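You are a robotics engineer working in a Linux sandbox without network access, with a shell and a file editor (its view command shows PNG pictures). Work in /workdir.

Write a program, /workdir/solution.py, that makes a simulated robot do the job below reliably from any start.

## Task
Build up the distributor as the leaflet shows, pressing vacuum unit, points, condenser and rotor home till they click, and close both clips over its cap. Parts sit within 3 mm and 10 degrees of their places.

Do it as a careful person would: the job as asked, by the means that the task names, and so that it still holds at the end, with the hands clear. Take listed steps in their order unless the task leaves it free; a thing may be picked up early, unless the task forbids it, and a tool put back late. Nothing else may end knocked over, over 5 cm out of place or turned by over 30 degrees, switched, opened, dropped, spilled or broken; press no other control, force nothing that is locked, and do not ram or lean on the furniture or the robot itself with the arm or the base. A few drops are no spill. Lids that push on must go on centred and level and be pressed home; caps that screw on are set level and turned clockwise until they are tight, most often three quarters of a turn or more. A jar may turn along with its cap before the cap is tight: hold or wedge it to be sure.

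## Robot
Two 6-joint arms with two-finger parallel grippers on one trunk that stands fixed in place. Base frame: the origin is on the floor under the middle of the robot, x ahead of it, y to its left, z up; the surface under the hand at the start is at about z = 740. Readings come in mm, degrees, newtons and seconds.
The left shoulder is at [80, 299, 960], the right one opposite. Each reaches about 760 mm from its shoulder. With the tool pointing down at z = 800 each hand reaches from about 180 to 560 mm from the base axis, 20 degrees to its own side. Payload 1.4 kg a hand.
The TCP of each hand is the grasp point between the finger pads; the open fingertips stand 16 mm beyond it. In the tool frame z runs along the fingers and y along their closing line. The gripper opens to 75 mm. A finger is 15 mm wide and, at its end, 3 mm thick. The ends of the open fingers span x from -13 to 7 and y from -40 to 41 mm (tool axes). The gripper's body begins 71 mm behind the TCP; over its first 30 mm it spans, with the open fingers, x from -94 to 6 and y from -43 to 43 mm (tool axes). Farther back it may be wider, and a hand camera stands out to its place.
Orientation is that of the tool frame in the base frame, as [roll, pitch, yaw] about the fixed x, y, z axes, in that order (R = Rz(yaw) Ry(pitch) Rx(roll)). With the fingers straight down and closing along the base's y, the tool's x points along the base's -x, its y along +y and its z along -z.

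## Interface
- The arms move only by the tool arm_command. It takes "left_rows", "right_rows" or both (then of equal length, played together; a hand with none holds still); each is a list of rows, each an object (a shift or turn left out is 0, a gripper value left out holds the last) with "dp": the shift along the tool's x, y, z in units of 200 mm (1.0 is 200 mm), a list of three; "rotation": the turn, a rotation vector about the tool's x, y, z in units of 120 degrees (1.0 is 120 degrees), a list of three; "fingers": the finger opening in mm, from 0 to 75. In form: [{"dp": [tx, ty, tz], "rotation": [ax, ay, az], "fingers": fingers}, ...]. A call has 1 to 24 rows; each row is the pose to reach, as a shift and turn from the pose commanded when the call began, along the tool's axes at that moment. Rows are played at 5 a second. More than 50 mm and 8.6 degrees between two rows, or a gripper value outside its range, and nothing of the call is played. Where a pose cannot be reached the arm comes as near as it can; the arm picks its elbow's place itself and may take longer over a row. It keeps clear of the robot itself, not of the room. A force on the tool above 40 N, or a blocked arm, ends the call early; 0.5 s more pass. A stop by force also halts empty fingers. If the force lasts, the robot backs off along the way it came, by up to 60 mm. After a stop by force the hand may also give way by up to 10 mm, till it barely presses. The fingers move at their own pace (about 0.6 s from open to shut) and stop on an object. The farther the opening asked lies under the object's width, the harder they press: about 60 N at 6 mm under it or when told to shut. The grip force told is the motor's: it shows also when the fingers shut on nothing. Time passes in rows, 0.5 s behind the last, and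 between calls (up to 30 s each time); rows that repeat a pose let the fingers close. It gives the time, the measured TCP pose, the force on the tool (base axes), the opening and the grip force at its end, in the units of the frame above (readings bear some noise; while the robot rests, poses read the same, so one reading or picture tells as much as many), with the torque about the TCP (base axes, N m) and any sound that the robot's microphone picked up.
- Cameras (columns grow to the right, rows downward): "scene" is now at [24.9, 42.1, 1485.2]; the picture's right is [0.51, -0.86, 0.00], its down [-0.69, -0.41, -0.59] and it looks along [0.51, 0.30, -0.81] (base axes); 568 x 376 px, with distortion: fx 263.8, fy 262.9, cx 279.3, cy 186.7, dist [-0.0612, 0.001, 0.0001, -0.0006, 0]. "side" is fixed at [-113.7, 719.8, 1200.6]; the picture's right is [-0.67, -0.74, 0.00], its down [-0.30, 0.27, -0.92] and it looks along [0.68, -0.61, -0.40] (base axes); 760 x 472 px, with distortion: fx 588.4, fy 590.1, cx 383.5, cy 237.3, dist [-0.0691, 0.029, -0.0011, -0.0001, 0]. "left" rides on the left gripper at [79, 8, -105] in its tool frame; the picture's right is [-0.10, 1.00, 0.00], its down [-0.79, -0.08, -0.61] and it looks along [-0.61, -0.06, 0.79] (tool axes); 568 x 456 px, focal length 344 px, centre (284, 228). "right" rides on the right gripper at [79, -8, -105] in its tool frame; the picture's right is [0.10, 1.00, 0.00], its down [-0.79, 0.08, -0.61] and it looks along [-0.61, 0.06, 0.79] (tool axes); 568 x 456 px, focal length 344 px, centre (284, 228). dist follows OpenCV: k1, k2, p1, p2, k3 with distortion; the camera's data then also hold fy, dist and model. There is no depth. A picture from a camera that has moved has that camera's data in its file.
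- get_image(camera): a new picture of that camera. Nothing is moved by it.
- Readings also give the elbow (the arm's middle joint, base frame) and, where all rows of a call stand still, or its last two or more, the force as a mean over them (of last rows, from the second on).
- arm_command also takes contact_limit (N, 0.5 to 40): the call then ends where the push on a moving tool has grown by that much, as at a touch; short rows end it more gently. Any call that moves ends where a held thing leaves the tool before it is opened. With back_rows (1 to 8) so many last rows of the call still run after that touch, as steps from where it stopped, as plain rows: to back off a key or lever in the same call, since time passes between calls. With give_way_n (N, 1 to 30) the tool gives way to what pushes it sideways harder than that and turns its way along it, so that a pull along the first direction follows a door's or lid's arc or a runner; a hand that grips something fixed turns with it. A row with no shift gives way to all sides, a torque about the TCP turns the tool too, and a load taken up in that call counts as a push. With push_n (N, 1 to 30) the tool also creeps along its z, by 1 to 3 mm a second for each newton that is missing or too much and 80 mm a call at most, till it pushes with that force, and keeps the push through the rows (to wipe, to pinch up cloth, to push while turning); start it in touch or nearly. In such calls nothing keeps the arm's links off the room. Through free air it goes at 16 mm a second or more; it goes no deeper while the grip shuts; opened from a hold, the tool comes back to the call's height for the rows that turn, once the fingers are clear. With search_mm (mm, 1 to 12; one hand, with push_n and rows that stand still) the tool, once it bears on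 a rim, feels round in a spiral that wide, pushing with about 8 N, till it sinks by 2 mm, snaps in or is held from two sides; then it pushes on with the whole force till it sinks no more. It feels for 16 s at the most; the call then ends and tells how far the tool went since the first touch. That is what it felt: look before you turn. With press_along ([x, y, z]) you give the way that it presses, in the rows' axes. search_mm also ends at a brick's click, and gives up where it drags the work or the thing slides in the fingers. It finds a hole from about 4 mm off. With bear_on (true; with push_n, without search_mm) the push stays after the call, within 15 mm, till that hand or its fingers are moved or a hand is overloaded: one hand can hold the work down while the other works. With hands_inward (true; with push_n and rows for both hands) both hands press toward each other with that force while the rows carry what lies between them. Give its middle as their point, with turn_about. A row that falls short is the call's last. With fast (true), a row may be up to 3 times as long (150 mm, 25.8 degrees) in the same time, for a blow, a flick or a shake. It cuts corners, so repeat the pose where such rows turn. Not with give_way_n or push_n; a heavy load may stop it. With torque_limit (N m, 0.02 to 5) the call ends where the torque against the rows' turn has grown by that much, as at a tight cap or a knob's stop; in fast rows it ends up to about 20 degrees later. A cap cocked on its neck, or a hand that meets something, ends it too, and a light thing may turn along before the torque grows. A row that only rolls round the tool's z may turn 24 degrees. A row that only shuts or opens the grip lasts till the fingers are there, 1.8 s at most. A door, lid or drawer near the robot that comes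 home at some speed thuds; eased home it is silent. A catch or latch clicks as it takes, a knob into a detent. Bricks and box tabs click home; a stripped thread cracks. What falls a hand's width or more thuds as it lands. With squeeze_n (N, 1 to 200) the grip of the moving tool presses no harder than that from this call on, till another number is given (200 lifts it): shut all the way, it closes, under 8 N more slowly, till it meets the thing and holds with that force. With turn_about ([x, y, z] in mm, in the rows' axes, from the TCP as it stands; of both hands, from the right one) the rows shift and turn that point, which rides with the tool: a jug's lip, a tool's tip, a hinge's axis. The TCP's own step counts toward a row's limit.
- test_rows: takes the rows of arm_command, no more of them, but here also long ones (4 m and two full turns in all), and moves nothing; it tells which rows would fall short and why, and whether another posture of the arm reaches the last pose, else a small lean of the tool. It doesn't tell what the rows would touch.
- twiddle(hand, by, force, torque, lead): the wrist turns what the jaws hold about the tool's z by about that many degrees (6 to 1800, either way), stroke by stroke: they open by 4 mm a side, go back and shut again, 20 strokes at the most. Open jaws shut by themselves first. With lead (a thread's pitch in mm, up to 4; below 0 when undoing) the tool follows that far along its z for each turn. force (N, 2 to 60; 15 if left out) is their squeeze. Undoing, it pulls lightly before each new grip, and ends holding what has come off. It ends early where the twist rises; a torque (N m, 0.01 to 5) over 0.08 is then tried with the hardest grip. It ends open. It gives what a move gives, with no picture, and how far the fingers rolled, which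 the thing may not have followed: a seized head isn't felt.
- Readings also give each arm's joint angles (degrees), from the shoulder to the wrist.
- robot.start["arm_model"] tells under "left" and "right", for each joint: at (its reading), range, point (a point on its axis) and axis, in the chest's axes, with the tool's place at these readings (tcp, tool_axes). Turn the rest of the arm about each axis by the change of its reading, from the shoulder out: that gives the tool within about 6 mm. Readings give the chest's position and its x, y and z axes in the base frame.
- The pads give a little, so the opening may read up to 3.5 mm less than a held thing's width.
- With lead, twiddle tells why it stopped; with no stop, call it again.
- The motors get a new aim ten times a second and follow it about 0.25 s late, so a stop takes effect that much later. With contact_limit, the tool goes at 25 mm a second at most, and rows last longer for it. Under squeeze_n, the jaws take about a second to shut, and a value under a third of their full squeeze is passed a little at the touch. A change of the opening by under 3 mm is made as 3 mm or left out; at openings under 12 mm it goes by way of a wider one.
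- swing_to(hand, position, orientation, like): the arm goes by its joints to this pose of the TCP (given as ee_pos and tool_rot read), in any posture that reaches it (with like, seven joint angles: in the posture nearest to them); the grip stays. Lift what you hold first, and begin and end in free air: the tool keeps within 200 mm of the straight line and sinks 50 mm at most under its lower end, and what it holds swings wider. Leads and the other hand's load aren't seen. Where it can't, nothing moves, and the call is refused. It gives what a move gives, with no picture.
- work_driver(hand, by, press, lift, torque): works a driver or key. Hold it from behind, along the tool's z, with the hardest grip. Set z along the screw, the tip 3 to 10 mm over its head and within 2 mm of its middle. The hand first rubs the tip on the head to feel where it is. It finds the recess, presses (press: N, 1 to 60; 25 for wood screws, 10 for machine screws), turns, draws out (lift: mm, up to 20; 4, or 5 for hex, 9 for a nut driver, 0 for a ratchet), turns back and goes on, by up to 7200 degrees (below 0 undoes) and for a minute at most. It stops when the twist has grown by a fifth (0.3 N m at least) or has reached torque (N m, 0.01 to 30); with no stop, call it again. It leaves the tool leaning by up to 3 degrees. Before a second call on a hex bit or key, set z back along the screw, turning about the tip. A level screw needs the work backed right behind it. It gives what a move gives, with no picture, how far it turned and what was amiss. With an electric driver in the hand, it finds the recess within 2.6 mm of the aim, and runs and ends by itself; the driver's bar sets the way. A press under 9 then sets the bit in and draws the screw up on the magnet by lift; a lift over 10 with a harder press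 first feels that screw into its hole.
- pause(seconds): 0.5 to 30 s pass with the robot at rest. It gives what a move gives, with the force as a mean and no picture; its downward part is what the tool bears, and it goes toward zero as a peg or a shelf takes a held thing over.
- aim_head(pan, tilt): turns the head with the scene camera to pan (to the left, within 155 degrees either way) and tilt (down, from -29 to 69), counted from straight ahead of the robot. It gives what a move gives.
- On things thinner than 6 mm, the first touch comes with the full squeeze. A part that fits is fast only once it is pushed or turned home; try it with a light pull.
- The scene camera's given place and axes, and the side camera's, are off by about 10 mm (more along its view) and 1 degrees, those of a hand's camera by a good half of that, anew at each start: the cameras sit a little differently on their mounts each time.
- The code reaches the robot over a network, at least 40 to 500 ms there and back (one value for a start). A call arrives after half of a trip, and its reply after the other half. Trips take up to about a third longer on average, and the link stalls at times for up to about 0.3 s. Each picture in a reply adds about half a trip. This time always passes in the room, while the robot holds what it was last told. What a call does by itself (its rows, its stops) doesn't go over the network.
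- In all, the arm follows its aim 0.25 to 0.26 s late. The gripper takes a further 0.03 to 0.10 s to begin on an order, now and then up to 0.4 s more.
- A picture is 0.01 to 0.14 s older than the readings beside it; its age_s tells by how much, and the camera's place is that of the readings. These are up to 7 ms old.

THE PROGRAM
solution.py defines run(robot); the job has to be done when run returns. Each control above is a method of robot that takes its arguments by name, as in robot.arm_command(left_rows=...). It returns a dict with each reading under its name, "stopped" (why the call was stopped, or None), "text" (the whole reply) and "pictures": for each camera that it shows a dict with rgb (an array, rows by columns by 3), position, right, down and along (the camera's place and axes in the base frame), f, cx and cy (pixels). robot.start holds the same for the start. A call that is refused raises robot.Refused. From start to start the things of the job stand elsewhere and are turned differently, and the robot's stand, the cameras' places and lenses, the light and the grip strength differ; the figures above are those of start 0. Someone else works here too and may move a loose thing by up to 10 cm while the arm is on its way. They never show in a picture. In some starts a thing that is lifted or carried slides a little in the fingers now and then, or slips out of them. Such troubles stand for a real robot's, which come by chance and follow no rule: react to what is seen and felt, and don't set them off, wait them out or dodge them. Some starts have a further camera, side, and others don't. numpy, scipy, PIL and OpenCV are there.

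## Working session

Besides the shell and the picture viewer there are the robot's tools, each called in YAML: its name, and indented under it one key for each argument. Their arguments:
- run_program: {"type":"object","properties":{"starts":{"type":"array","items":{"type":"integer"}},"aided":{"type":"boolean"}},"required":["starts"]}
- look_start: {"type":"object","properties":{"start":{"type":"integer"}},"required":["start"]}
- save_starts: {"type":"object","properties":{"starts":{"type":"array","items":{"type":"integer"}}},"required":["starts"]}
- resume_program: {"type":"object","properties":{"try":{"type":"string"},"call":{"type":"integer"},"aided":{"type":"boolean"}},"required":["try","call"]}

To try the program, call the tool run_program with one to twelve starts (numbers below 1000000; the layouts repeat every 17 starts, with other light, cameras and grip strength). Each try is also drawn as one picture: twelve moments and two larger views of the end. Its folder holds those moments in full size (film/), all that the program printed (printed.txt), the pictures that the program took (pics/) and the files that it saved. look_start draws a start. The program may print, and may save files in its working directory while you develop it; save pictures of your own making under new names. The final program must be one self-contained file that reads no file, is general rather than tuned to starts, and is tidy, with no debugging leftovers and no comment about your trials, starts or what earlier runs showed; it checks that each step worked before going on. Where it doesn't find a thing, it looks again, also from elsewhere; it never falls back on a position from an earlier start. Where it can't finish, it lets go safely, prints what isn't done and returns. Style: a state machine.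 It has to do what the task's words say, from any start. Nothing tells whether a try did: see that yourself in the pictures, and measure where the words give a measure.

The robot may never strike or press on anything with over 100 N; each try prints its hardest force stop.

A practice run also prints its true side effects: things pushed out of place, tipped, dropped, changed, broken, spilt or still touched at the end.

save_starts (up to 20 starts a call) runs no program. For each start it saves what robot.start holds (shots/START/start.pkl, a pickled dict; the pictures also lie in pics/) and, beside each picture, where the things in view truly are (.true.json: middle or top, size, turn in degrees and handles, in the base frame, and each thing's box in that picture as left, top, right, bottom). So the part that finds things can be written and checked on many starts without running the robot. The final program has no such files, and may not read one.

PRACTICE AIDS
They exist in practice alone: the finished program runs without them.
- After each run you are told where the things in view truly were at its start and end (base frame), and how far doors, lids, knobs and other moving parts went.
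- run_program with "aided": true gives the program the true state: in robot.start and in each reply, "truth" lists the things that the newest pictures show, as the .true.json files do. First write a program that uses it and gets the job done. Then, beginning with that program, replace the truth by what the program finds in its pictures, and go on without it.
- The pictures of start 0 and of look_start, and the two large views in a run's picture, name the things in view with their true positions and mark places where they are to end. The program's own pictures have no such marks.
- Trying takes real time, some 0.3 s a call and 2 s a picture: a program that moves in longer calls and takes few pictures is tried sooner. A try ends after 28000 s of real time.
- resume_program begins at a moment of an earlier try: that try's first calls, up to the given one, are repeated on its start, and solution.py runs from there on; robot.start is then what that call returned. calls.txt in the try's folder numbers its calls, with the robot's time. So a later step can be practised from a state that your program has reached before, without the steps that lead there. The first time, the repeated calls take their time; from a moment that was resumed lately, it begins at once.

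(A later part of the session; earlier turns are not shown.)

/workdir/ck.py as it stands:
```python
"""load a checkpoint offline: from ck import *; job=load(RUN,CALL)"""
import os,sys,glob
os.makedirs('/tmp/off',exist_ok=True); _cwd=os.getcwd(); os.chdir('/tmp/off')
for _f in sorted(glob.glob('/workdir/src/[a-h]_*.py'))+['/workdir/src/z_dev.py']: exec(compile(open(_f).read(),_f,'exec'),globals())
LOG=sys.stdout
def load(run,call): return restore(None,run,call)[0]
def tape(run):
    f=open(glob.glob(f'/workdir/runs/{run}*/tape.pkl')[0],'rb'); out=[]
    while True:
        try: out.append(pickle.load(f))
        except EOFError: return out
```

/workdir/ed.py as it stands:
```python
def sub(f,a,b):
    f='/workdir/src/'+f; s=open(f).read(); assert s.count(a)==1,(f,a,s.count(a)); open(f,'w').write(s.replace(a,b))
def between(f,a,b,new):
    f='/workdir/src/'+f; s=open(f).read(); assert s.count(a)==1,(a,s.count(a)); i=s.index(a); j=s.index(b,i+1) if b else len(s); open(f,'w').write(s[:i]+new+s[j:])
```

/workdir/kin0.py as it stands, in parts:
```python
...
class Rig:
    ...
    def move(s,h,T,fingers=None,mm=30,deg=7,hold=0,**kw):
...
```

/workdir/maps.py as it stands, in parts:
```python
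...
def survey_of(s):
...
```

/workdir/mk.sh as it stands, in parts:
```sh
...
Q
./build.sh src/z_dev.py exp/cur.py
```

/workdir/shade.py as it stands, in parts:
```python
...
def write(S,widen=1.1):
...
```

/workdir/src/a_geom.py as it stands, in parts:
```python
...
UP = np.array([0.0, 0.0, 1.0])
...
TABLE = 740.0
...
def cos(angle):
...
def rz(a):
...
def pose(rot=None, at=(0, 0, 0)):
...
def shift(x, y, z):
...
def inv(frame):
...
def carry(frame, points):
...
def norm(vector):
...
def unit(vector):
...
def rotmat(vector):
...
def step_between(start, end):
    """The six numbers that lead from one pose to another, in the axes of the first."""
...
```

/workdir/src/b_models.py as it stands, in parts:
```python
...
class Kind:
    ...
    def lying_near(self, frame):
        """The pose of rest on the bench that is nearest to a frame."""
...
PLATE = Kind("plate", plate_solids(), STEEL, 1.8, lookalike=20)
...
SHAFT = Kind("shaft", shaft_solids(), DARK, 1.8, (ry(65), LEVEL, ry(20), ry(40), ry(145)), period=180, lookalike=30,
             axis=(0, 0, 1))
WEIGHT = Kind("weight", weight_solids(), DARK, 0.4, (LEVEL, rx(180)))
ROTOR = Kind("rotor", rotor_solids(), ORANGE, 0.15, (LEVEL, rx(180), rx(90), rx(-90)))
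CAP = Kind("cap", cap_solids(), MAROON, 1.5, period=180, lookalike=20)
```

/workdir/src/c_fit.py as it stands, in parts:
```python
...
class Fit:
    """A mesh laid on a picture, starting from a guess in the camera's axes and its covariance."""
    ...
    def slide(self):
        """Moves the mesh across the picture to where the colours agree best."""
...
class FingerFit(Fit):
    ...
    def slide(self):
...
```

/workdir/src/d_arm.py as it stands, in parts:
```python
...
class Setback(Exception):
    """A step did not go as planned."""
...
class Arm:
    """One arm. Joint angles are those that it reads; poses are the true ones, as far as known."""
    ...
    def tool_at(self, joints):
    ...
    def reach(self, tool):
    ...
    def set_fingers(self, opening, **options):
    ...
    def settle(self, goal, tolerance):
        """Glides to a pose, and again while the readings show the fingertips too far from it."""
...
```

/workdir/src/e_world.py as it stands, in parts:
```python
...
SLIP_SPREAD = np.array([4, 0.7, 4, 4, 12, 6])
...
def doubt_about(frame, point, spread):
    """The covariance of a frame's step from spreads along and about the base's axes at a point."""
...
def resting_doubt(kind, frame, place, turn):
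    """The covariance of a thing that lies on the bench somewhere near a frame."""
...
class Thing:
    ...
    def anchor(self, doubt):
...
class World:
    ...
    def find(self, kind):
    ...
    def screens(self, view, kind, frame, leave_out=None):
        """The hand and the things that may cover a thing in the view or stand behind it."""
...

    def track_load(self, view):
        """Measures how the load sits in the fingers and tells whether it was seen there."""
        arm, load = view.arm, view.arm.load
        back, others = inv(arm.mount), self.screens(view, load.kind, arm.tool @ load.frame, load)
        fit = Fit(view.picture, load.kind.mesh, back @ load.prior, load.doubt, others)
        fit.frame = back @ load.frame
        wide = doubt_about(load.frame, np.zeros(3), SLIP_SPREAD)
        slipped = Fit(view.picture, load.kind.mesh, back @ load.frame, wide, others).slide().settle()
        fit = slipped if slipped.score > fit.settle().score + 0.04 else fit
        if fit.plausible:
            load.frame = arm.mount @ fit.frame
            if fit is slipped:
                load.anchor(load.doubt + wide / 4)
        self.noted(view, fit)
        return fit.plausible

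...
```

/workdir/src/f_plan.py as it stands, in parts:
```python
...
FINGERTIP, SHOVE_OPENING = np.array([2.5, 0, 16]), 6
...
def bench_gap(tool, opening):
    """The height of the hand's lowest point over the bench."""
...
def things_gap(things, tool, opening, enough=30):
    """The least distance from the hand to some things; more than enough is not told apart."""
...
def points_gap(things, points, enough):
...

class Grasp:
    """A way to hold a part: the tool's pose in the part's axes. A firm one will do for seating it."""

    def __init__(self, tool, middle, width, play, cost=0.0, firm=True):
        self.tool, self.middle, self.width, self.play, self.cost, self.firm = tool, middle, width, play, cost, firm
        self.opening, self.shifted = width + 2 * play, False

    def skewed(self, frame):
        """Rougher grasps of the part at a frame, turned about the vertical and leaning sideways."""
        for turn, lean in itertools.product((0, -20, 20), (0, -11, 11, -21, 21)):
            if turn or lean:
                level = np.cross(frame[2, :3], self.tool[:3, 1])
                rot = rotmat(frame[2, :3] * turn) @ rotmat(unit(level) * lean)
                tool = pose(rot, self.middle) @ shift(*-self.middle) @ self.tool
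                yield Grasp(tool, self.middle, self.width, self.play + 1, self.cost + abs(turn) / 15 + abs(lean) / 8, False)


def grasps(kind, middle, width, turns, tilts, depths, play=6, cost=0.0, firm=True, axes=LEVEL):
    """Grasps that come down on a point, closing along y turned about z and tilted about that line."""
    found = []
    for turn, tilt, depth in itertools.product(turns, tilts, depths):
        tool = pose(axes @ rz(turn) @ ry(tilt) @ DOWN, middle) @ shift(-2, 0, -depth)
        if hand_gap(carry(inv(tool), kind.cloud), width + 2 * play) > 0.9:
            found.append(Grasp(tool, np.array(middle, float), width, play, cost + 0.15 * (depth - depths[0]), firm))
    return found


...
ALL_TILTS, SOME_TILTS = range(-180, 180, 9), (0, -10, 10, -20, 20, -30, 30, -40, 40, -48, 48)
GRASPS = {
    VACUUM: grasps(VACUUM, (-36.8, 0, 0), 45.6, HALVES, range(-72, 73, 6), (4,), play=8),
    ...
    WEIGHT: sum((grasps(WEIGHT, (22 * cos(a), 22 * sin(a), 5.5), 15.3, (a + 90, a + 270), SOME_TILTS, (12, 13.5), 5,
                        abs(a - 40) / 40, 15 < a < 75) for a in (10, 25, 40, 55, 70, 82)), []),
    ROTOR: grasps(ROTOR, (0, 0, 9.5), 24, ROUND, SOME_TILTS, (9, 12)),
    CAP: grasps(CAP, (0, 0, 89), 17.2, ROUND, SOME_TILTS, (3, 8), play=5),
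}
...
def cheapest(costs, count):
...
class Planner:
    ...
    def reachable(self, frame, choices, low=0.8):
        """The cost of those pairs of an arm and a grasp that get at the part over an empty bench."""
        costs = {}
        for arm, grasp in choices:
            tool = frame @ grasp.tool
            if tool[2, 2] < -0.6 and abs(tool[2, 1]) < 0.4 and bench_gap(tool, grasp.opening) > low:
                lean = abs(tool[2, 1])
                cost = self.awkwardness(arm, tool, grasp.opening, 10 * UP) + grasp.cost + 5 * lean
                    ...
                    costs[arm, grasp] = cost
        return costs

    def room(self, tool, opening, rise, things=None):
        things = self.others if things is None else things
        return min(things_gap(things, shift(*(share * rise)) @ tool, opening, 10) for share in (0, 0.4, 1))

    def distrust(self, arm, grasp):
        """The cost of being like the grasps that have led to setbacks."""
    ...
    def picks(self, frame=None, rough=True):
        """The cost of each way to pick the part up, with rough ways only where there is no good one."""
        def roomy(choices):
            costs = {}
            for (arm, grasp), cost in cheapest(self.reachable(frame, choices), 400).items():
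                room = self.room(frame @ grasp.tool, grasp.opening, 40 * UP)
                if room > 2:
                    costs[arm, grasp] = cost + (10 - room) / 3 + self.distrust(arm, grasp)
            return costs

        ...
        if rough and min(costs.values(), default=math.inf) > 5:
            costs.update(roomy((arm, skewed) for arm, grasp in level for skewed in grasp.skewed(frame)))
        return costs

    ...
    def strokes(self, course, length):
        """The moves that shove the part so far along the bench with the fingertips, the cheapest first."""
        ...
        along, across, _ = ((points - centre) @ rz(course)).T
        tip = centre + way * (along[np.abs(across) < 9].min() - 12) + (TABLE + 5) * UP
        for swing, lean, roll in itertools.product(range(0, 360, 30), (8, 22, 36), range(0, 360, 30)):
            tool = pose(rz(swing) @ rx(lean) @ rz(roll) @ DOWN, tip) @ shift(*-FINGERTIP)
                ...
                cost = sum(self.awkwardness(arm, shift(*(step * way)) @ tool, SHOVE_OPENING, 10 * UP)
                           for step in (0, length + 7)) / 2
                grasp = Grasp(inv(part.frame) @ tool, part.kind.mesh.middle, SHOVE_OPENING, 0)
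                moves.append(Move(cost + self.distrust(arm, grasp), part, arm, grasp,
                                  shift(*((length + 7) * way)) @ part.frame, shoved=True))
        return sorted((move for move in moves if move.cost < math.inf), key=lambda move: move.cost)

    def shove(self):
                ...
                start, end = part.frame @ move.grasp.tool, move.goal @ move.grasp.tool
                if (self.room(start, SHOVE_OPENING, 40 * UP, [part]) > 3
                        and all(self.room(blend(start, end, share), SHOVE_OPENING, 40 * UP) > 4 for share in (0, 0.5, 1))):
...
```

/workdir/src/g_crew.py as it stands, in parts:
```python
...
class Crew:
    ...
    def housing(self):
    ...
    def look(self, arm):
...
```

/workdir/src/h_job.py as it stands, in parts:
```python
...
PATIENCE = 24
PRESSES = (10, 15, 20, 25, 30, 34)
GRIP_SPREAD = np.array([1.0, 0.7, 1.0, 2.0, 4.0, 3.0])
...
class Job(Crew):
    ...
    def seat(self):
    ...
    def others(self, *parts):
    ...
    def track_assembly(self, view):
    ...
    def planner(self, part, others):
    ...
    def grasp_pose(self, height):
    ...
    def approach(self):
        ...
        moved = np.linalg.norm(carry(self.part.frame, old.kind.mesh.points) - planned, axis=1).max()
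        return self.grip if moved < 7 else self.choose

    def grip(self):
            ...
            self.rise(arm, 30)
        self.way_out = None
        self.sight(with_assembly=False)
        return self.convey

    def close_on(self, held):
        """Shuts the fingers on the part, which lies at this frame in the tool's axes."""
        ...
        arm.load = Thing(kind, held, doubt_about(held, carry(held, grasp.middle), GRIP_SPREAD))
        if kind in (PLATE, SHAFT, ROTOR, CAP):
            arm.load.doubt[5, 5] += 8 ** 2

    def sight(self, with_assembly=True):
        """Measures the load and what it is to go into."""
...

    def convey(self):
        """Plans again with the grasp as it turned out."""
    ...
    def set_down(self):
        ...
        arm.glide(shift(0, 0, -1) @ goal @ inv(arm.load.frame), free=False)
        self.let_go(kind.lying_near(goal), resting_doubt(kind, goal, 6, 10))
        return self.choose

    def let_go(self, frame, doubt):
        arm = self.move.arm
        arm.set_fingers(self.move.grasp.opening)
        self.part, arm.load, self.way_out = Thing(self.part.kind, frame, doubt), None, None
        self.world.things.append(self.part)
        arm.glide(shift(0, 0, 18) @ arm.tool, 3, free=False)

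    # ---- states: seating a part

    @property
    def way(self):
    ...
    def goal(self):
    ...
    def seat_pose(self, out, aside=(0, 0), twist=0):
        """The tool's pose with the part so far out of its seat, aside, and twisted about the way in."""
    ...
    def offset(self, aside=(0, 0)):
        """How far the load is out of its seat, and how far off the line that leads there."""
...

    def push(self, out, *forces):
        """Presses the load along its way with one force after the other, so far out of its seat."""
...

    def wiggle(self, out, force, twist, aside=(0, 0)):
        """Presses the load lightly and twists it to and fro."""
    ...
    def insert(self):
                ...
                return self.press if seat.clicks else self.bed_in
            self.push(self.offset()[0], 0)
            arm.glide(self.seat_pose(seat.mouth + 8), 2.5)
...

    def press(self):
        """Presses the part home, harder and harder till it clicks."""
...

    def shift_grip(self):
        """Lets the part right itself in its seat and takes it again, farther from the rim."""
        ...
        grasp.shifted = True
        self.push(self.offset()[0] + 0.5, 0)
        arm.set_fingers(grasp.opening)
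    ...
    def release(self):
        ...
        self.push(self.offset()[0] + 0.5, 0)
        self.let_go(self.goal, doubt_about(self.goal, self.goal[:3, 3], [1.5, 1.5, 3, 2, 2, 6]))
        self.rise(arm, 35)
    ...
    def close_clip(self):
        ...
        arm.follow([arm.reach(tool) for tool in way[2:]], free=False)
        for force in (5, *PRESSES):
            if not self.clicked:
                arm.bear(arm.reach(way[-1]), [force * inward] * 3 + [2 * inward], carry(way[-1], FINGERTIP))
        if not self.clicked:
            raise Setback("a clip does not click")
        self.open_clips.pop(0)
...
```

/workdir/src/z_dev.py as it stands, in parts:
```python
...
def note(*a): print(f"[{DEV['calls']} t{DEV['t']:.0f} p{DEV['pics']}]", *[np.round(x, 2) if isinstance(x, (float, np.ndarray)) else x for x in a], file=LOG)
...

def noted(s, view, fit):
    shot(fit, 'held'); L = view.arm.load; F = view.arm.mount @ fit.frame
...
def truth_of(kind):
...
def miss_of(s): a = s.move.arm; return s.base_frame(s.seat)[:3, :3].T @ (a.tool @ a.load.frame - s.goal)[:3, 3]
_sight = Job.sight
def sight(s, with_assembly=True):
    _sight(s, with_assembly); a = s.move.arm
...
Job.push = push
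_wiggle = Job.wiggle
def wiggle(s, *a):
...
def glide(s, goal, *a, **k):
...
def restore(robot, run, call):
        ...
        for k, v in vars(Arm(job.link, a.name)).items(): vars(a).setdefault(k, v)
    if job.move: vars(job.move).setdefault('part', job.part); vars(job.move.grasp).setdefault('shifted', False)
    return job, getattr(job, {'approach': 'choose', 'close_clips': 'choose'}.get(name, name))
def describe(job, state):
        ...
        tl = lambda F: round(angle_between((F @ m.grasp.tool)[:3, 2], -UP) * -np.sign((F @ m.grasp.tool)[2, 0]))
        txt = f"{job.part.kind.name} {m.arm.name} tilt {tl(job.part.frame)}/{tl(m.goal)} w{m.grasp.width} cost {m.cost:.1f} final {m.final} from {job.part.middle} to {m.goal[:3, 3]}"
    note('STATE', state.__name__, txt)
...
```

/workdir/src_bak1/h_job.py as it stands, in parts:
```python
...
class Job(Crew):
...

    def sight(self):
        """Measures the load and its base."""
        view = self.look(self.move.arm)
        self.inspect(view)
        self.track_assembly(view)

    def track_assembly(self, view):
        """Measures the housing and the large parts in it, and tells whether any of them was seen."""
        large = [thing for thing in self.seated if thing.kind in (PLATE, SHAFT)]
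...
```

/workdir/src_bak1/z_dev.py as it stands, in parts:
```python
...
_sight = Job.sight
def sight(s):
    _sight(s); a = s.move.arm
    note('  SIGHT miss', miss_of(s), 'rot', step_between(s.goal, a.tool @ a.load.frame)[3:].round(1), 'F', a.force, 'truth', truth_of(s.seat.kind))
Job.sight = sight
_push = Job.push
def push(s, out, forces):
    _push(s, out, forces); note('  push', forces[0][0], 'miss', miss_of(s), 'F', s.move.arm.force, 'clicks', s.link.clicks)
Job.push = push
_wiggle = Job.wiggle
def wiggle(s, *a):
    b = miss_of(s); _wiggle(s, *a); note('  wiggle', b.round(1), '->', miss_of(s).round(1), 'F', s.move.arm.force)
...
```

```bash
cd /workdir && cat > t24.py <<'E'
from maps import *
for s,kind,near in ((0,WEIGHT,(58,-86)),(5,ROTOR,(106,-55))):
    job=survey_of(s); w=job.world
    part=min(w.find(kind),key=lambda t:norm(carry(inv(job.housing.frame),t.middle)[:2]-near))
    P=job.planner(part,job.others(part)); points=carry(part.frame,kind.cloud)
    print('==',s)
    for course in range(0,360,30):
        way=rz(course)[:,0]*30
        gaps=[round(points_gap(P.others,points+k*way,50)) for k in (0,.5,1,1.5,2)]
        st=P.strokes(course,30); r=[]
        for m in st:
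            a,b=part.frame@m.grasp.tool,m.goal@m.grasp.tool
            r.append((round(min(P.room(a,6,40*UP,[part]),P.room(a,6,40*UP),P.room(b,6,40*UP)),1),round(P.room(a,6,40*UP,[part])),round(P.room(a,6,40*UP)),round(P.room(b,6,40*UP)),round(m.cost,1)))
        print(course,gaps,len(st),max(r,default=None),[len(P.picks(shift(*(k*way))@part.frame,False)) for k in (1,2)])
E
python3 t24.py
```

```text
== 0
0 [3, 12, 22, 22, 24] 45 (-5.8, 5, -6, -1, np.float64(0.7)) [0, 0]
30 [3, 10, 22, 35, 48] 41 (-1.0, 7, -1, 0, np.float64(0.8)) [0, 0]
60 [3, 4, 11, 19, 26] 51 (0.0, 10, 10, 0, np.float64(1.7)) [0, 0]
90 [3, 1, 0, 0, 1] 43 (0.0, 5, 0, 0, np.float64(0.9)) [0, 0]
120 [3, 0, 0, 0, 0] 29 (0.0, 4, 2, 0, np.float64(0.8)) [0, 0]
150 [3, 0, 0, 0, 0] 28 (0.0, 3, 10, 0, np.float64(1.1)) [0, 0]
180 [3, 3, 4, 3, 2] 32 (-2.0, 5, 0, -2, np.float64(0.7)) [0, 1]
210 [3, 10, 18, 25, 32] 37 (0.0, 2, 0, 0, np.float64(1.0)) [0, 0]
240 [3, 13, 12, 19, 26] 48 (0.0, 5, 0, 0, np.float64(1.5)) [0, 0]
270 [3, 8, 0, 1, 0] 51 (0.0, 4, 0, 3, np.float64(1.8)) [1, 0]
300 [3, 10, 0, 0, 0] 54 (-6.8, 5, -7, 5, np.float64(1.2)) [1, 0]
330 [3, 14, 7, 0, 0] 51 (-9.8, 7, -10, 0, np.float64(0.7)) [0, 0]
== 5
0 [42, 28, 15, 1, 1] 13 (-2.6, 7, -3, 0, np.float64(1.9)) [0, 0]
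30 [42, 30, 20, 10, 1] 15 (0.0, 4, 0, 0, np.float64(1.9)) [0, 0]
60 [42, 36, 31, 27, 21] 19 (0.0, 10, 0, 0, np.float64(1.8)) [0, 1]
90 [42, 44, 44, 44, 44] 14 (0.0, 6, 0, 0, np.float64(0.7)) [0, 3]
120 [42, 36, 29, 21, 14] 9 (-2.5, -2, 10, 0, np.float64(1.3)) [0, 0]
150 [42, 31, 18, 5, 0] 9 (-2.7, -3, 8, -2, np.float64(1.2)) [0, 0]
180 [42, 29, 14, 0, 0] 10 (-5.4, -3, 0, -5, np.float64(1.1)) [0, 0]
210 [42, 31, 18, 6, 3] 10 (-2.7, -3, 0, -2, np.float64(0.7)) [0, 0]
240 [42, 36, 25, 12, 1] 18 (0.0, 7, 0, 0, np.float64(2.1)) [0, 0]
270 [42, 36, 21, 6, 0] 19 (0.0, 7, 0, 0, np.float64(2.2)) [0, 0]
300 [42, 34, 24, 16, 8] 17 (-5.7, 6, -6, 0, np.float64(1.2)) [0, 0]
330 [42, 30, 16, 3, 1] 16 (-7.3, 6, -7, 0, np.float64(1.5)) [0, 0]
```

View /workdir/start0/pics/000_scene.png

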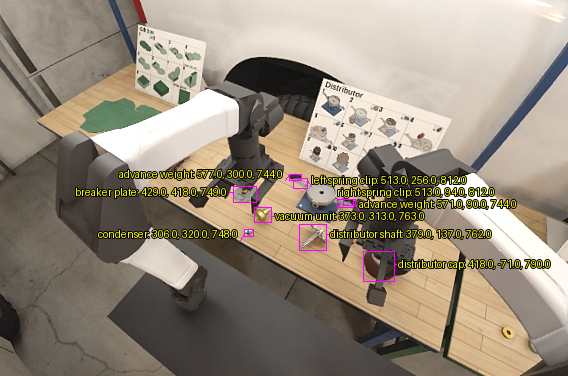

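```bash
cd /workdir && python3 - <<'E'
from ed import *
between('f_plan.py','class Grasp:','def grasps(','''class Grasp:
    """A way to hold a part: the tool's pose in the part's axes. A firm one will do for seating it."""

    def __init__(self, tool, middle, width, play, cost=0.0, firm=True):
        self.tool, self.middle, self.width, self.play, self.cost, self.firm = tool, middle, width, play, cost, firm
        self.opening, self.square, self.shifted = width + 2 * play, tool, False

    def skewed(self, kind, frame):
        """Rougher grasps of the part at a frame, turned about the vertical and leaning sideways."""
        up, most = frame[2, :3], 0 if kind in ROUND_GRIPS else min(20, 520 / self.width)
        level = unit(np.cross(up, self.tool[:3, 1]))
        for turn, lean in itertools.product({0, -most, most}, range(-28, 29, 7)):
            tool = pose(rotmat(up * turn) @ rotmat(level * lean), self.middle) @ shift(*-self.middle) @ self.tool
            tool = shift(*(up * max(0, 1 - bench_gap(frame @ tool, self.opening)))) @ tool
            x, y, z = carry(inv(tool), kind.cloud).T
            bitten = y[(z < 13.5) & (np.abs(x - FINGERTIP[0]) < 6) & (np.abs(y) < self.opening / 2)]
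            if (turn or lean) and len(bitten) and np.ptp(bitten) > self.width * cos(lean) - 1.5:
                grasp = Grasp(tool, self.middle, self.width, self.play, self.cost + abs(turn) / 15 + abs(lean) / 8, False)
                grasp.square = self.tool
                yield grasp


''')
sub('f_plan.py','''                        abs(a - 40) / 40, 15 < a < 75) for a in (10, 25, 40, 55, 70, 82)), []),
''','''                        abs(a - 40) / 40, 15 < a < 75) for a in (10, 25, 40, 55, 70, 82)), [])
    + grasps(WEIGHT, (12.2, 11.8, 5.5), 46, (40, 220), SOME_TILTS, (12, 13.5), 5, cost=1.5, firm=False),
''')
sub('f_plan.py','GRASPS = {','ROUND_GRIPS = (PLATE, SHAFT, ROTOR, CAP)\nGRASPS = {')
sub('h_job.py','if kind in (PLATE, SHAFT, ROTOR, CAP):','if kind in ROUND_GRIPS:')
sub('f_plan.py','abs(tool[2, 1]) < 0.4 and','abs(tool[2, 1]) < 0.5 and')
sub('f_plan.py','''            for (arm, grasp), cost in cheapest(self.reachable(frame, choices), 400).items():
                room = self.room(frame @ grasp.tool, grasp.opening, 40 * UP)
                if room > 2:
                    costs[arm, grasp] = cost + (10 - room) / 3 + self.distrust(arm, grasp)
''','''            for (arm, grasp), cost in cheapest(self.reachable(frame, choices), None).items():
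                room = self.room(frame @ grasp.tool, grasp.opening, 40 * UP) if len(costs) < 250 else 0
                if room > 2:
                    costs[arm, grasp] = cost + (10 - room) / 3 + self.distrust(arm, grasp)
''')
sub('f_plan.py','grasp.skewed(frame))','grasp.skewed(self.part.kind, frame))')
sub('f_plan.py','''        things = self.others if things is None else things
        return min(things_gap(things, shift(*(share * rise)) @ tool, opening, 10) for share in (0, 0.4, 1))
''','''        """The hand's least distance from things at a pose and on its way up from there."""
        gap = 10
        for share in (0, 0.4, 1):
            if gap > -1:
                gap = things_gap(self.others if things is None else things, shift(*(share * rise)) @ tool, opening, gap)
        return gap
''')
sub('f_plan.py','(8, 22, 36), range(0, 360, 30)','(8, 20, 32, 44), range(0, 360, 30)')
sub('f_plan.py','''        tip = centre + way * (along[np.abs(across) < 9].min() - 12) + (TABLE + 5) * UP
''','''        tip = centre + way * (along[np.abs(across) < 9].min() - 14) + (TABLE + 5) * UP
''')
sub('f_plan.py','for step in (0, length + 7)) / 2','for step in (0, length + 8)) / 2')
sub('f_plan.py','shift(*((length + 7) * way))','shift(*((length + 8) * way))')
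sub('f_plan.py','40 * UP, [part]) > 3','40 * UP, [part]) > 2')
E
export OMP_NUM_THREADS=1 OPENBLAS_NUM_THREADS=1; (timeout 560 python3 sim.py 0 3 1 9 > /tmp/s1.txt 2>&1 & timeout 560 python3 sim.py 5 7 2 > /tmp/s2.txt 2>&1; wait); cat /tmp/s1.txt /tmp/s2.txt
```

```text
0 47s shaf:L-6/-5> vacu:L20/24(1) plat:L-0/0(0) poin:L27/-39> poin:L-0/0(0) cond:L0/0(0) shaf:L15/-50(5) shaf:L10/10(1) weig:L20/20(3) weig:L24/24*r4> weig:L0/0(2) roto:L10/10(2) cap:L-10/-10(3)
3 33s vacu:R23/24(2) plat:R0/-0(0) poin:R45/45*> poin:R-36/30> poin:R-0/-0(0) cond:R45/45*> cond:R0/-0(0) shaf:R15/-50(5) shaf:R-0/-0(0) weig:R10/10> weig:R0/-0(1) weig:R40/40*r4> weig:R0/-0(1) roto:R10/10(0) cap:R-0/-0(0)
1 19s vacu:L15/18(2) plat:L30/30(3) poin:L45/-21r4> poin:L0/0(0) cond:L-9/-9(1) shaf:L45/-20(4) shaf:L10/10(1) weig:L20/20(3) weig:R-21/-21*> weig:L0/-0(1) roto:L10/10(0) cap:R-0/-0> cap:L-10/-10(1)
9 17s vacu:L21/24(2) plat:L-28/28*> plat:L0/0(0) poin:L45/45> poin:L9/9> poin:L27/-39> poin:L0/-0(0) cond:L9/9(1) shaf:L-10/-10(1) shaf:L10/10(1) weig:L0/0(3) weig:L10/10(1) roto:R40/40(5) cap:L-0/0(2)
5 15s roto:L28/-28*> vacu:L25/24(2) plat:L10/10(0) poin:L18/18> poin:L-27/39> poin:L0/0(0) cond:L0/0(0) shaf:L45/-20(4) shaf:L10/10(1) weig:L20/20(2) weig:R10/10> weig:L0/-0(1) roto:L-10/-10(0) cap:R30/30> cap:L-10/-10(2)
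7 16s vacu:L24/24(2) plat:L10/10(0) poin:L9/9> poin:L-36/30> poin:L-0/0(0) cond:L20/20> cond:L0/0(0) shaf:L15/-50(6) shaf:L10/10(1) weig:L0/0(1) weig:R-0/-0> weig:L10/10(2) roto:L30/30r3(7) cap:R40/40> cap:L-10/-10(1)
2 29s vacu:R25/24(2) plat:L20/20(2) poin:L45/-21> poin:R9/9(0) cond:L27/27(3) shaf:R-25/40(7) shaf:R10/10(0) weig:R-0/0(2) weig:L-10/-10*r4> weig:R10/10(1) roto:R0/0(0) cap:R0/-0(0)
```

```bash
cd /workdir && python3 - <<'E'
from ed import *
between('h_job.py','    def push(self, out, *forces):','    def wiggle(','''    def ease(self):
        """Takes the strain off the arm where the load is."""
        arm = self.move.arm
        arm.bear(arm.reach(self.seat_pose(self.offset()[0] + 0.5)), [np.zeros(3)], self.goal[:3, 3])

''')
sub('h_job.py','self.push(self.offset()[0], 0)','self.ease()')
s=open('src/h_job.py').read().replace('self.push(self.offset()[0] + 0.5, 0)','self.ease()'); open('src/h_job.py','w').write(s)
between('h_job.py','    def press(self):','    def shift_grip(','''    def press_till_click(self, arm, tool, way, point):
        """Presses in short strokes, harder and harder. A stroke that is stopped has pressed all the same."""
        for force in PRESSES:
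            if not self.clicked:
                with contextlib.suppress(Setback):
                    arm.bear(arm.reach(tool), [force * way] * 3 + [3 * way], point)
        return self.clicked

    def press(self):
        """Presses the part home."""
        self.wiggle(0, 4, 3)
        home = self.press_till_click(self.move.arm, self.seat_pose(0), self.way, self.goal[:3, 3])
        return self.release if home else self.shift_grip

''')
sub('h_job.py','''        for force in (5, *PRESSES):
            if not self.clicked:
                arm.bear(arm.reach(way[-1]), [force * inward] * 3 + [2 * inward], carry(way[-1], FINGERTIP))
        if not self.clicked:
''','''        if not self.press_till_click(arm, way[-1], inward, carry(way[-1], FINGERTIP)):
''')
sub('h_job.py','PRESSES = (10, 15, 20, 25, 30, 34)','PRESSES = (8, 14, 19, 24, 29, 34)')
sub('h_job.py','''        return self.grip if moved < 7 else self.choose
''','''        return self.choose if moved > 7 else self.shove if self.move.shoved else self.grip

    def shove(self):
        """Shoves a part that the fingers cannot get round to a better place."""
        arm, part, goal = self.move.arm, self.part, self.move.goal
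        self.way_out = self.grasp_pose(25)
        arm.glide(self.grasp_pose(12), 4)
        arm.settle(self.grasp_pose(0), 1.5)
        arm.glide(goal @ self.move.grasp.tool, 2, free=False)
        self.world.things.remove(part)
        self.leave(goal, resting_doubt(part.kind, goal, 10, 20))
        return self.choose
''')
sub('h_job.py','''        self.let_go(kind.lying_near(goal), resting_doubt(kind, goal, 6, 10))
        return self.choose

    def let_go(self, frame, doubt):
        arm = self.move.arm
        arm.set_fingers(self.move.grasp.opening)
''','''        arm.set_fingers(self.move.grasp.opening)
        self.leave(kind.lying_near(goal), resting_doubt(kind, goal, 6, 10))
        return self.choose

    def leave(self, frame, doubt):
        """Notes where the part was left and draws the fingers up from it."""
        arm = self.move.arm
''')
sub('h_job.py','''        self.let_go(self.goal, doubt_about''','''        arm.set_fingers(self.move.grasp.opening)
        self.leave(self.goal, doubt_about''')
sub('h_job.py','''        self.way_out = None
        self.sight(with_assembly=False)
        return self.convey
''','''        self.way_out = None
        if not self.world.track_load(self.look(arm), inv(self.move.grasp.square)):
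            raise Setback(f"the {part.kind.name} is not seen in the fingers")
        return self.convey
''')
between('h_job.py','    def sight(self','    def convey(','''    def sight(self):
        """Measures the load and what it is to go into."""
        view = self.look(self.move.arm)
        if not self.world.track_load(view):
            raise Setback(f"the {self.part.kind.name} is not seen in the fingers")
        self.track_assembly(view)

''')
between('e_world.py','    def track_load(','    def noted(','''    def track_load(self, view, *guesses):
        """Measures how the load sits in the fingers, or has slipped there, and tells whether it was seen."""
        arm, load = view.arm, view.arm.load
        back, others = inv(arm.mount), self.screens(view, load.kind, arm.tool @ load.frame, load)
        fit = Fit(view.picture, load.kind.mesh, back @ load.prior, load.doubt, others)
        fit.frame = back @ load.frame
        wide = doubt_about(load.frame, np.zeros(3), SLIP_SPREAD)
        slipped = max((Fit(view.picture, load.kind.mesh, back @ frame, wide, others).slide().settle()
                       for frame in (load.frame, *guesses)), key=lambda fit: fit.score)
        fit = slipped if slipped.score > fit.settle().score + 0.04 else fit
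        if fit.plausible:
            load.frame = arm.mount @ fit.frame
            if fit is slipped:
                load.anchor(load.doubt + wide / 4)
        self.noted(view, fit)
        return fit.plausible

''')
between('z_dev.py','def sight(s,','_wiggle =','''def sight(s):
    _sight(s); a = s.move.arm
    note('  SIGHT miss', miss_of(s), 'rot', step_between(s.goal, a.tool @ a.load.frame)[3:].round(1), 'F', a.force, 'truth', truth_of(s.seat.kind))
Job.sight = sight
_bear = Arm.bear
def bear(s, joints, forces, point):
    try: _bear(s, joints, forces, point)
    finally: note('  push', round(norm(forces[0])), 'miss', (s.tool - s.tool_at(joints) @ s.tweak)[:3, 3].round(1), 'F', s.force, 'clicks', s.link.clicks)
Arm.bear = bear
''')
sub('z_dev.py',"vars(job.move.grasp).setdefault('shifted', False)","vars(job.move.grasp).setdefault('shifted', False); vars(job.move).setdefault('shoved', False)")
sub('z_dev.py',"final {m.final} from","final {m.final} firm {m.grasp.firm} shoved {m.shoved} from")
E
./mk.sh 11
```

```text
(no output)
```

run_program:
  starts: [0,1,2,4,6,10]
  aided: true

```text
start 0: the program ran to its end; ended at 1563 s after 562 calls; force stops 0; side effects: none; picture: runs/037_start0/film.png
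truly, at the start (base frame, mm): breaker plate middle [429.0, 418.0, 749.0], turned 0.0 degrees; distributor shaft middle [379.0, 137.0, 762.0], turned 63.0 degrees; advance weight middle [577.0, 300.0, 744.0], turned -10.0 degrees; advance weight middle [571.0, 90.0, 744.0], turned -10.0 degrees; distributor cap middle [418.0, -71.0, 790.0], turned -145.0 degrees; vacuum unit middle [373.0, 313.0, 763.0], turned -110.0 degrees; breaker points middle [519.0, 464.0, 747.0], turned 4.0 degrees; condenser middle [306.0, 320.0, 748.0], turned 35.0 degrees; rotor middle [441.0, 41.0, 749.0], turned 94.0 degrees; left spring clip middle [513.0, 256.0, 812.0], turned to 75.0 degrees (shut 0.0, open 75.0); right spring clip middle [513.0, 94.0, 812.0], turned to 75.0 degrees (shut 0.0, open 75.0)
truly, at the end (base frame, mm): breaker plate middle [335.0, 286.0, 749.0], turned 95.0 degrees; distributor shaft middle [342.0, 46.0, 762.0], turned 150.0 degrees; advance weight middle [577.0, 300.0, 744.0], turned -10.0 degrees; advance weight middle [571.0, 90.0, 744.0], turned -10.0 degrees; distributor cap middle [418.0, -71.0, 790.0], turned -145.0 degrees; vacuum unit middle [451.0, 175.0, 794.0], turned -90.0 degrees; breaker points middle [333.0, 260.0, 752.0], turned 96.0 degrees; condenser middle [329.0, 312.0, 754.0], turned -86.0 degrees; rotor middle [441.0, 41.0, 749.0], turned 94.0 degrees; brass thrust washer middle [398.0, -435.0, 744.0], turned -90.0 degrees; zinc anode middle [398.0, -510.0, 747.0], turned -90.0 degrees; left spring clip middle [513.0, 256.0, 812.0], turned to 75.0 degrees (shut 0.0, open 75.0); new propeller middle [523.0, -500.0, 757.0], turned -90.0 degrees; jerky middle [408.0, 730.0, 750.0], turned 0.0 degrees
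truly, parts that move: left spring clip turns from 0 (shut) to 75 (open) degrees: 75 at the start, 75 to 75 on the way, 75 at the end; right spring clip turns from 0 (shut) to 75 (open) degrees: 75 at the start, 75 to 75 on the way, 75 at the end; green gift box inner wall turns from 90 (shut) to 0 (open) degrees: -0 at the start, -0 to -0 on the way, -0 at the end
Setback: the points does not click
Setback: the condenser does not click
Setback: the condenser does not go in
Setback: the condenser is no longer where it was
Setback: the left arm was stopped: out of reach
Setback: the condenser was not found
Setback: the left arm was stopped: out of reach
Setback: the condenser was not found
Not done: condenser, shaft, weight, weight, rotor, cap, clip, clip
step 3 calls 562 pics 122 cpu 228

start 1: the program ran to its end; ended at 635 s after 232 calls; force stops 3, the hardest at 46 N; side effects: distributor vacuum is still touched; picture: runs/037_start1/film.png
truly, at the start (base frame, mm): breaker plate middle [619.0, 206.0, 749.0], turned -92.0 degrees; distributor shaft middle [433.0, 30.0, 762.0], turned -88.0 degrees; advance weight middle [599.0, 395.0, 744.0], turned -115.0 degrees; advance weight middle [544.0, 66.0, 744.0], turned 132.0 degrees; distributor cap middle [444.0, -189.0, 790.0], turned -174.0 degrees; vacuum unit middle [321.0, 315.0, 763.0], turned -98.0 degrees; breaker points middle [427.0, 166.0, 747.0], turned -8.0 degrees; condenser middle [465.0, 346.0, 748.0], turned -9.0 degrees; rotor middle [371.0, 137.0, 749.0], turned -162.0 degrees; brass thrust washer middle [398.0, -435.0, 744.0], turned -90.0 degrees; left spring clip middle [513.0, 256.0, 812.0], turned to 75.0 degrees (shut 0.0, open 75.0); zinc anode middle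 [398.0, -510.0, 747.0], turned -90.0 degrees; right spring clip middle [513.0, 94.0, 812.0], turned to 75.0 degrees (shut 0.0, open 75.0); new propeller middle [523.0, -500.0, 757.0], turned -90.0 degrees
truly, at the end (base frame, mm): breaker plate middle [509.0, 176.0, 823.0], turned -91.0 degrees; distributor shaft middle [433.0, 30.0, 762.0], turned -88.0 degrees; advance weight middle [599.0, 395.0, 744.0], turned -115.0 degrees; advance weight middle [544.0, 66.0, 744.0], turned 132.0 degrees; distributor cap middle [444.0, -189.0, 790.0], turned -174.0 degrees; vacuum unit middle [205.0, 425.0, 975.0], turned -94.0 degrees; breaker points middle [344.0, -5.0, 748.0], turned 120.0 degrees; condenser middle [465.0, 346.0, 748.0], turned -9.0 degrees; rotor middle [371.0, 137.0, 749.0], turned -162.0 degrees; brass thrust washer middle [398.0, -435.0, 744.0], turned -90.0 degrees; zinc anode middle [398.0, -510.0, 747.0], turned -90.0 degrees; left spring clip middle [513.0, 256.0, 812.0], turned to 75.0 degrees (shut 0.0, open 75.0); new propeller middle [523.0, -500.0, 757.0], turned -90.0 degrees
truly, parts that move: left spring clip turns from 0 (shut) to 75 (open) degrees: 75 at the start, 75 to 75 on the way, 75 at the end; right spring clip turns from 0 (shut) to 75 (open) degrees: 75 at the start, 75 to 75 on the way, 75 at the end
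Setback: the left arm was stopped: stopped in row 15 (left hand): the force on the tool passed its limit at 43 N (the readings are from after the stop); the commanded pose is now the measured one
Setback: the left arm was stopped: stopped in row 12 (left hand): the force on the tool passed its limit at 44 N (the readings are from after the stop); the commanded pose is now the measured one
Setback: the points is not seen in the fingers
Setback: the points is not between the fingers
Setback: the left arm was stopped: stopped in row 15 (left hand): the force on the tool passed its limit at 46 N (the readings are from after the stop); the commanded pose is now the measured one
Setback: the points is not seen in the fingers
Setback: the fingers did not close on the points as they should
Setback: the points is not between the fingers
Setback: the points is no longer where it was
Setback: the points is no longer where it was
Not done: points, condenser, shaft, weight, weight, rotor, cap, clip, clip
step 2 calls 232 pics 52 cpu 122

start 2: the program ran to its end; ended at 1320 s after 510 calls; force stops 0; side effects: none; picture: runs/037_start2/film.png
truly, at the start (base frame, mm): breaker plate middle [394.0, 172.0, 749.0], turned 64.0 degrees; distributor shaft middle [362.0, -277.0, 762.0], turned -99.0 degrees; advance weight middle [378.0, -79.0, 744.0], turned 79.0 degrees; advance weight middle [478.0, -227.0, 744.0], turned -37.0 degrees; distributor cap middle [402.0, -398.0, 790.0], turned -102.0 degrees; vacuum unit middle [335.0, 39.0, 763.0], turned -110.0 degrees; breaker points middle [565.0, -24.0, 747.0], turned -86.0 degrees; condenser middle [540.0, 64.0, 748.0], turned 83.0 degrees; rotor middle [317.0, -117.0, 749.0], turned -102.0 degrees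; right spring clip middle [463.0, -156.0, 812.0], turned to 75.0 degrees (shut 0.0, open 75.0); left spring clip middle [463.0, 7.0, 812.0], turned to 75.0 degrees (shut 0.0, open 75.0)
truly, at the end (base frame, mm): breaker plate middle [459.0, -75.0, 823.0], turned -89.0 degrees; distributor shaft middle [463.0, -74.0, 821.0], turned 92.0 degrees; advance weight middle [475.0, -88.0, 850.0], turned -92.0 degrees; advance weight middle [452.0, -61.0, 851.0], turned 93.0 degrees; distributor cap middle [463.0, -74.0, 868.0], turned -89.0 degrees; vacuum unit middle [402.0, -75.0, 794.0], turned -90.0 degrees; breaker points middle [463.0, -49.0, 826.0], turned -89.0 degrees; condenser middle [464.0, -101.0, 826.0], turned 91.0 degrees; rotor middle [467.0, -83.0, 867.0], turned -65.0 degrees; jerky middle [358.0, 480.0, 750.0], turned 0.0 degrees; green gift box left front ear middle [310.0, 654.0, 741.0], turned to -0.0 degrees (shut 90.0, open 0.0); green gift box inner wall middle [423.0, 594.0, 741.0], turned to -0.0 degrees (shut 90.0, open 0.0); brass thrust washer middle [348.0, -685.0, 744.0], turned -90.0 degrees; green gift box wall top middle [423.0, 623.0, 741.0], turned to -0.0 degrees (shut 90.0, open 0.0); smoked cheese middle [513.0, 480.0, 751.0], turned 0.0 degrees; green gift box front wall middle [423.0, 653.0, 741.0], turned to -0.0 degrees (shut 90.0, open 0.0)
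truly, parts that move: right spring clip turns from 0 (shut) to 75 (open) degrees: 75 at the start, -0 to 75 on the way, -0 at the end; left spring clip turns from 0 (shut) to 75 (open) degrees: 75 at the start, -0 to 75 on the way, -0 at the end; green gift box inner wall turns from 90 (shut) to 0 (open) degrees: -0 at the start, -0 to -0 on the way, -0 at the end; green gift box wall top turns from 90 (shut) to 0 (open) degrees: -0 at the start, -0 to -0 on the way, -0 at the end; green gift box front wall turns from 90 (shut) to 0 (open) degrees: -0 at the start, -0 to -0 on the way, -0 at the end; green gift box left front ear turns from 90 (shut) to 0 (open) degrees: -0 at the start, -0 to -0 on the way, -0 at the end
Setback: the left arm cannot reach a pose
Setback: the weight is no longer where it was
Setback: the right arm was stopped: stopped in row 5 (right hand): the held thing left the tool; the commanded pose is now the measured one
The distributor is built up and both clips are closed.
step 10 calls 510 pics 112 cpu 197

start 4: the simulator could not run this start; take another

start 6: the program did not end by itself; ended at 616 s after 279 calls; force stops 0; side effects: distributor shaft is still touched; distributor cap is still touched; picture: runs/037_start6/film.png
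truly, at the start (base frame, mm): breaker plate middle [350.0, 252.0, 749.0], turned 50.0 degrees; distributor shaft middle [393.0, 87.0, 762.0], turned -140.0 degrees; advance weight middle [401.0, -22.0, 744.0], turned 149.0 degrees; advance weight middle [384.0, 57.0, 744.0], turned -107.0 degrees; distributor cap middle [525.0, 42.0, 790.0], turned -122.0 degrees; vacuum unit middle [495.0, 347.0, 763.0], turned -116.0 degrees; breaker points middle [436.0, 281.0, 747.0], turned 13.0 degrees; condenser middle [408.0, 344.0, 748.0], turned -136.0 degrees; rotor middle [597.0, 280.0, 749.0], turned -49.0 degrees; left spring clip middle [513.0, 306.0, 812.0], turned to 75.0 degrees (shut 0.0, open 75.0); right spring clip middle [513.0, 144.0, 812.0], turned to 75.0 degrees (shut 0.0, open 75.0)
truly, at the end (base frame, mm): breaker plate middle [509.0, 225.0, 823.0], turned -89.0 degrees; distributor shaft middle [393.0, 88.0, 762.0], turned -140.0 degrees; advance weight middle [401.0, -22.0, 744.0], turned 149.0 degrees; advance weight middle [384.0, 57.0, 744.0], turned -107.0 degrees; distributor cap middle [525.0, 42.0, 790.0], turned -122.0 degrees; vacuum unit middle [451.0, 225.0, 794.0], turned -90.0 degrees; breaker points middle [512.0, 251.0, 826.0], turned -90.0 degrees; condenser middle [513.0, 199.0, 826.0], turned -90.0 degrees; rotor middle [597.0, 280.0, 749.0], turned -49.0 degrees; right spring clip middle [513.0, 144.0, 812.0], turned to 75.0 degrees (shut 0.0, open 75.0); left spring clip middle [513.0, 306.0, 812.0], turned to 75.0 degrees (shut 0.0, open 75.0); zinc anode middle [398.0, -460.0, 747.0], turned -90.0 degrees; brass thrust washer middle [398.0, -385.0, 744.0], turned -90.0 degrees; distributor leaflet middle [764.0, 171.0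, 873.0], turned -91.0 degrees; new propeller middle [523.0, -450.0, 757.0], turned -90.0 degrees
truly, parts that move: left spring clip turns from 0 (shut) to 75 (open) degrees: 75 at the start, 75 to 75 on the way, 75 at the end; right spring clip turns from 0 (shut) to 75 (open) degrees: 75 at the start, 75 to 75 on the way, 75 at the end; green gift box inner wall turns from 90 (shut) to 0 (open) degrees: -0 at the start, -0 to -0 on the way, -0 at the end
Setback: the left arm finds no route

start 10: the program ran to its end; ended at 2361 s after 1018 calls; force stops 0; side effects: none; picture: runs/037_start10/film.png
truly, at the start (base frame, mm): breaker plate middle [559.0, 441.0, 749.0], turned 165.0 degrees; distributor shaft middle [457.0, -134.0, 762.0], turned 163.0 degrees; advance weight middle [518.0, 189.0, 744.0], turned 113.0 degrees; advance weight middle [414.0, 85.0, 744.0], turned 102.0 degrees; distributor cap middle [602.0, -257.0, 790.0], turned 15.0 degrees; vacuum unit middle [341.0, 195.0, 763.0], turned -92.0 degrees; breaker points middle [574.0, 325.0, 747.0], turned -82.0 degrees; condenser middle [526.0, 255.0, 748.0], turned 32.0 degrees; rotor middle [341.0, 129.0, 749.0], turned 150.0 degrees; left spring clip middle [513.0, 157.0, 812.0], turned to 75.0 degrees (shut 0.0, open 75.0); right spring clip middle [513.0, -6.0, 812.0], turned to 75.0 degrees (shut 0.0, open 75.0)
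truly, at the end (base frame, mm): breaker plate middle [509.0, 75.0, 823.0], turned -89.0 degrees; distributor shaft middle [513.0, 76.0, 821.0], turned 91.0 degrees; advance weight middle [502.0, 89.0, 851.0], turned 91.0 degrees; advance weight middle [524.0, 63.0, 850.0], turned -88.0 degrees; distributor cap middle [513.0, 75.0, 868.0], turned -89.0 degrees; vacuum unit middle [451.0, 76.0, 794.0], turned -90.0 degrees; breaker points middle [512.0, 101.0, 826.0], turned -89.0 degrees; condenser middle [514.0, 49.0, 826.0], turned -89.0 degrees; rotor middle [513.0, 67.0, 867.0], turned -89.0 degrees; brass thrust washer middle [398.0, -535.0, 744.0], turned -90.0 degrees; zinc anode middle [398.0, -610.0, 747.0], turned -90.0 degrees; jerky middle [408.0, 630.0, 750.0], turned 0.0 degrees; new propeller middle [523.0, -600.0, 757.0], turned -90.0 degrees
truly, parts that move: left spring clip turns from 0 (shut) to 75 (open) degrees: 75 at the start, -0 to 75 on the way, -0 at the end; right spring clip turns from 0 (shut) to 75 (open) degrees: 75 at the start, -0 to 75 on the way, -0 at the end; green gift box inner wall turns from 90 (shut) to 0 (open) degrees: -0 at the start, -0 to -0 on the way, -0 at the end; green gift box wall top turns from 90 (shut) to 0 (open) degrees: -0 at the start, -0 to -0 on the way, -0 at the end
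Setback: the weight is not between the fingers
Setback: the weight is not between the fingers
Setback: the right arm finds no route
Setback: the right arm finds no route
Setback: the right arm finds no route
Setback: the right arm finds no route
Setback: the right arm finds no route
Setback: the right arm finds no route
Setback: the right arm finds no route
Setback: the right arm finds no route
Setback: the right arm finds no route
Setback: the cap does not sit right
Setback: the cap does not go in
Setback: the cap does not go in
Setback: a clip does not click
Setback: a clip does not click
The distributor is built up and both clips are closed.
step 10 calls 1018 pics 181 cpu 193
```

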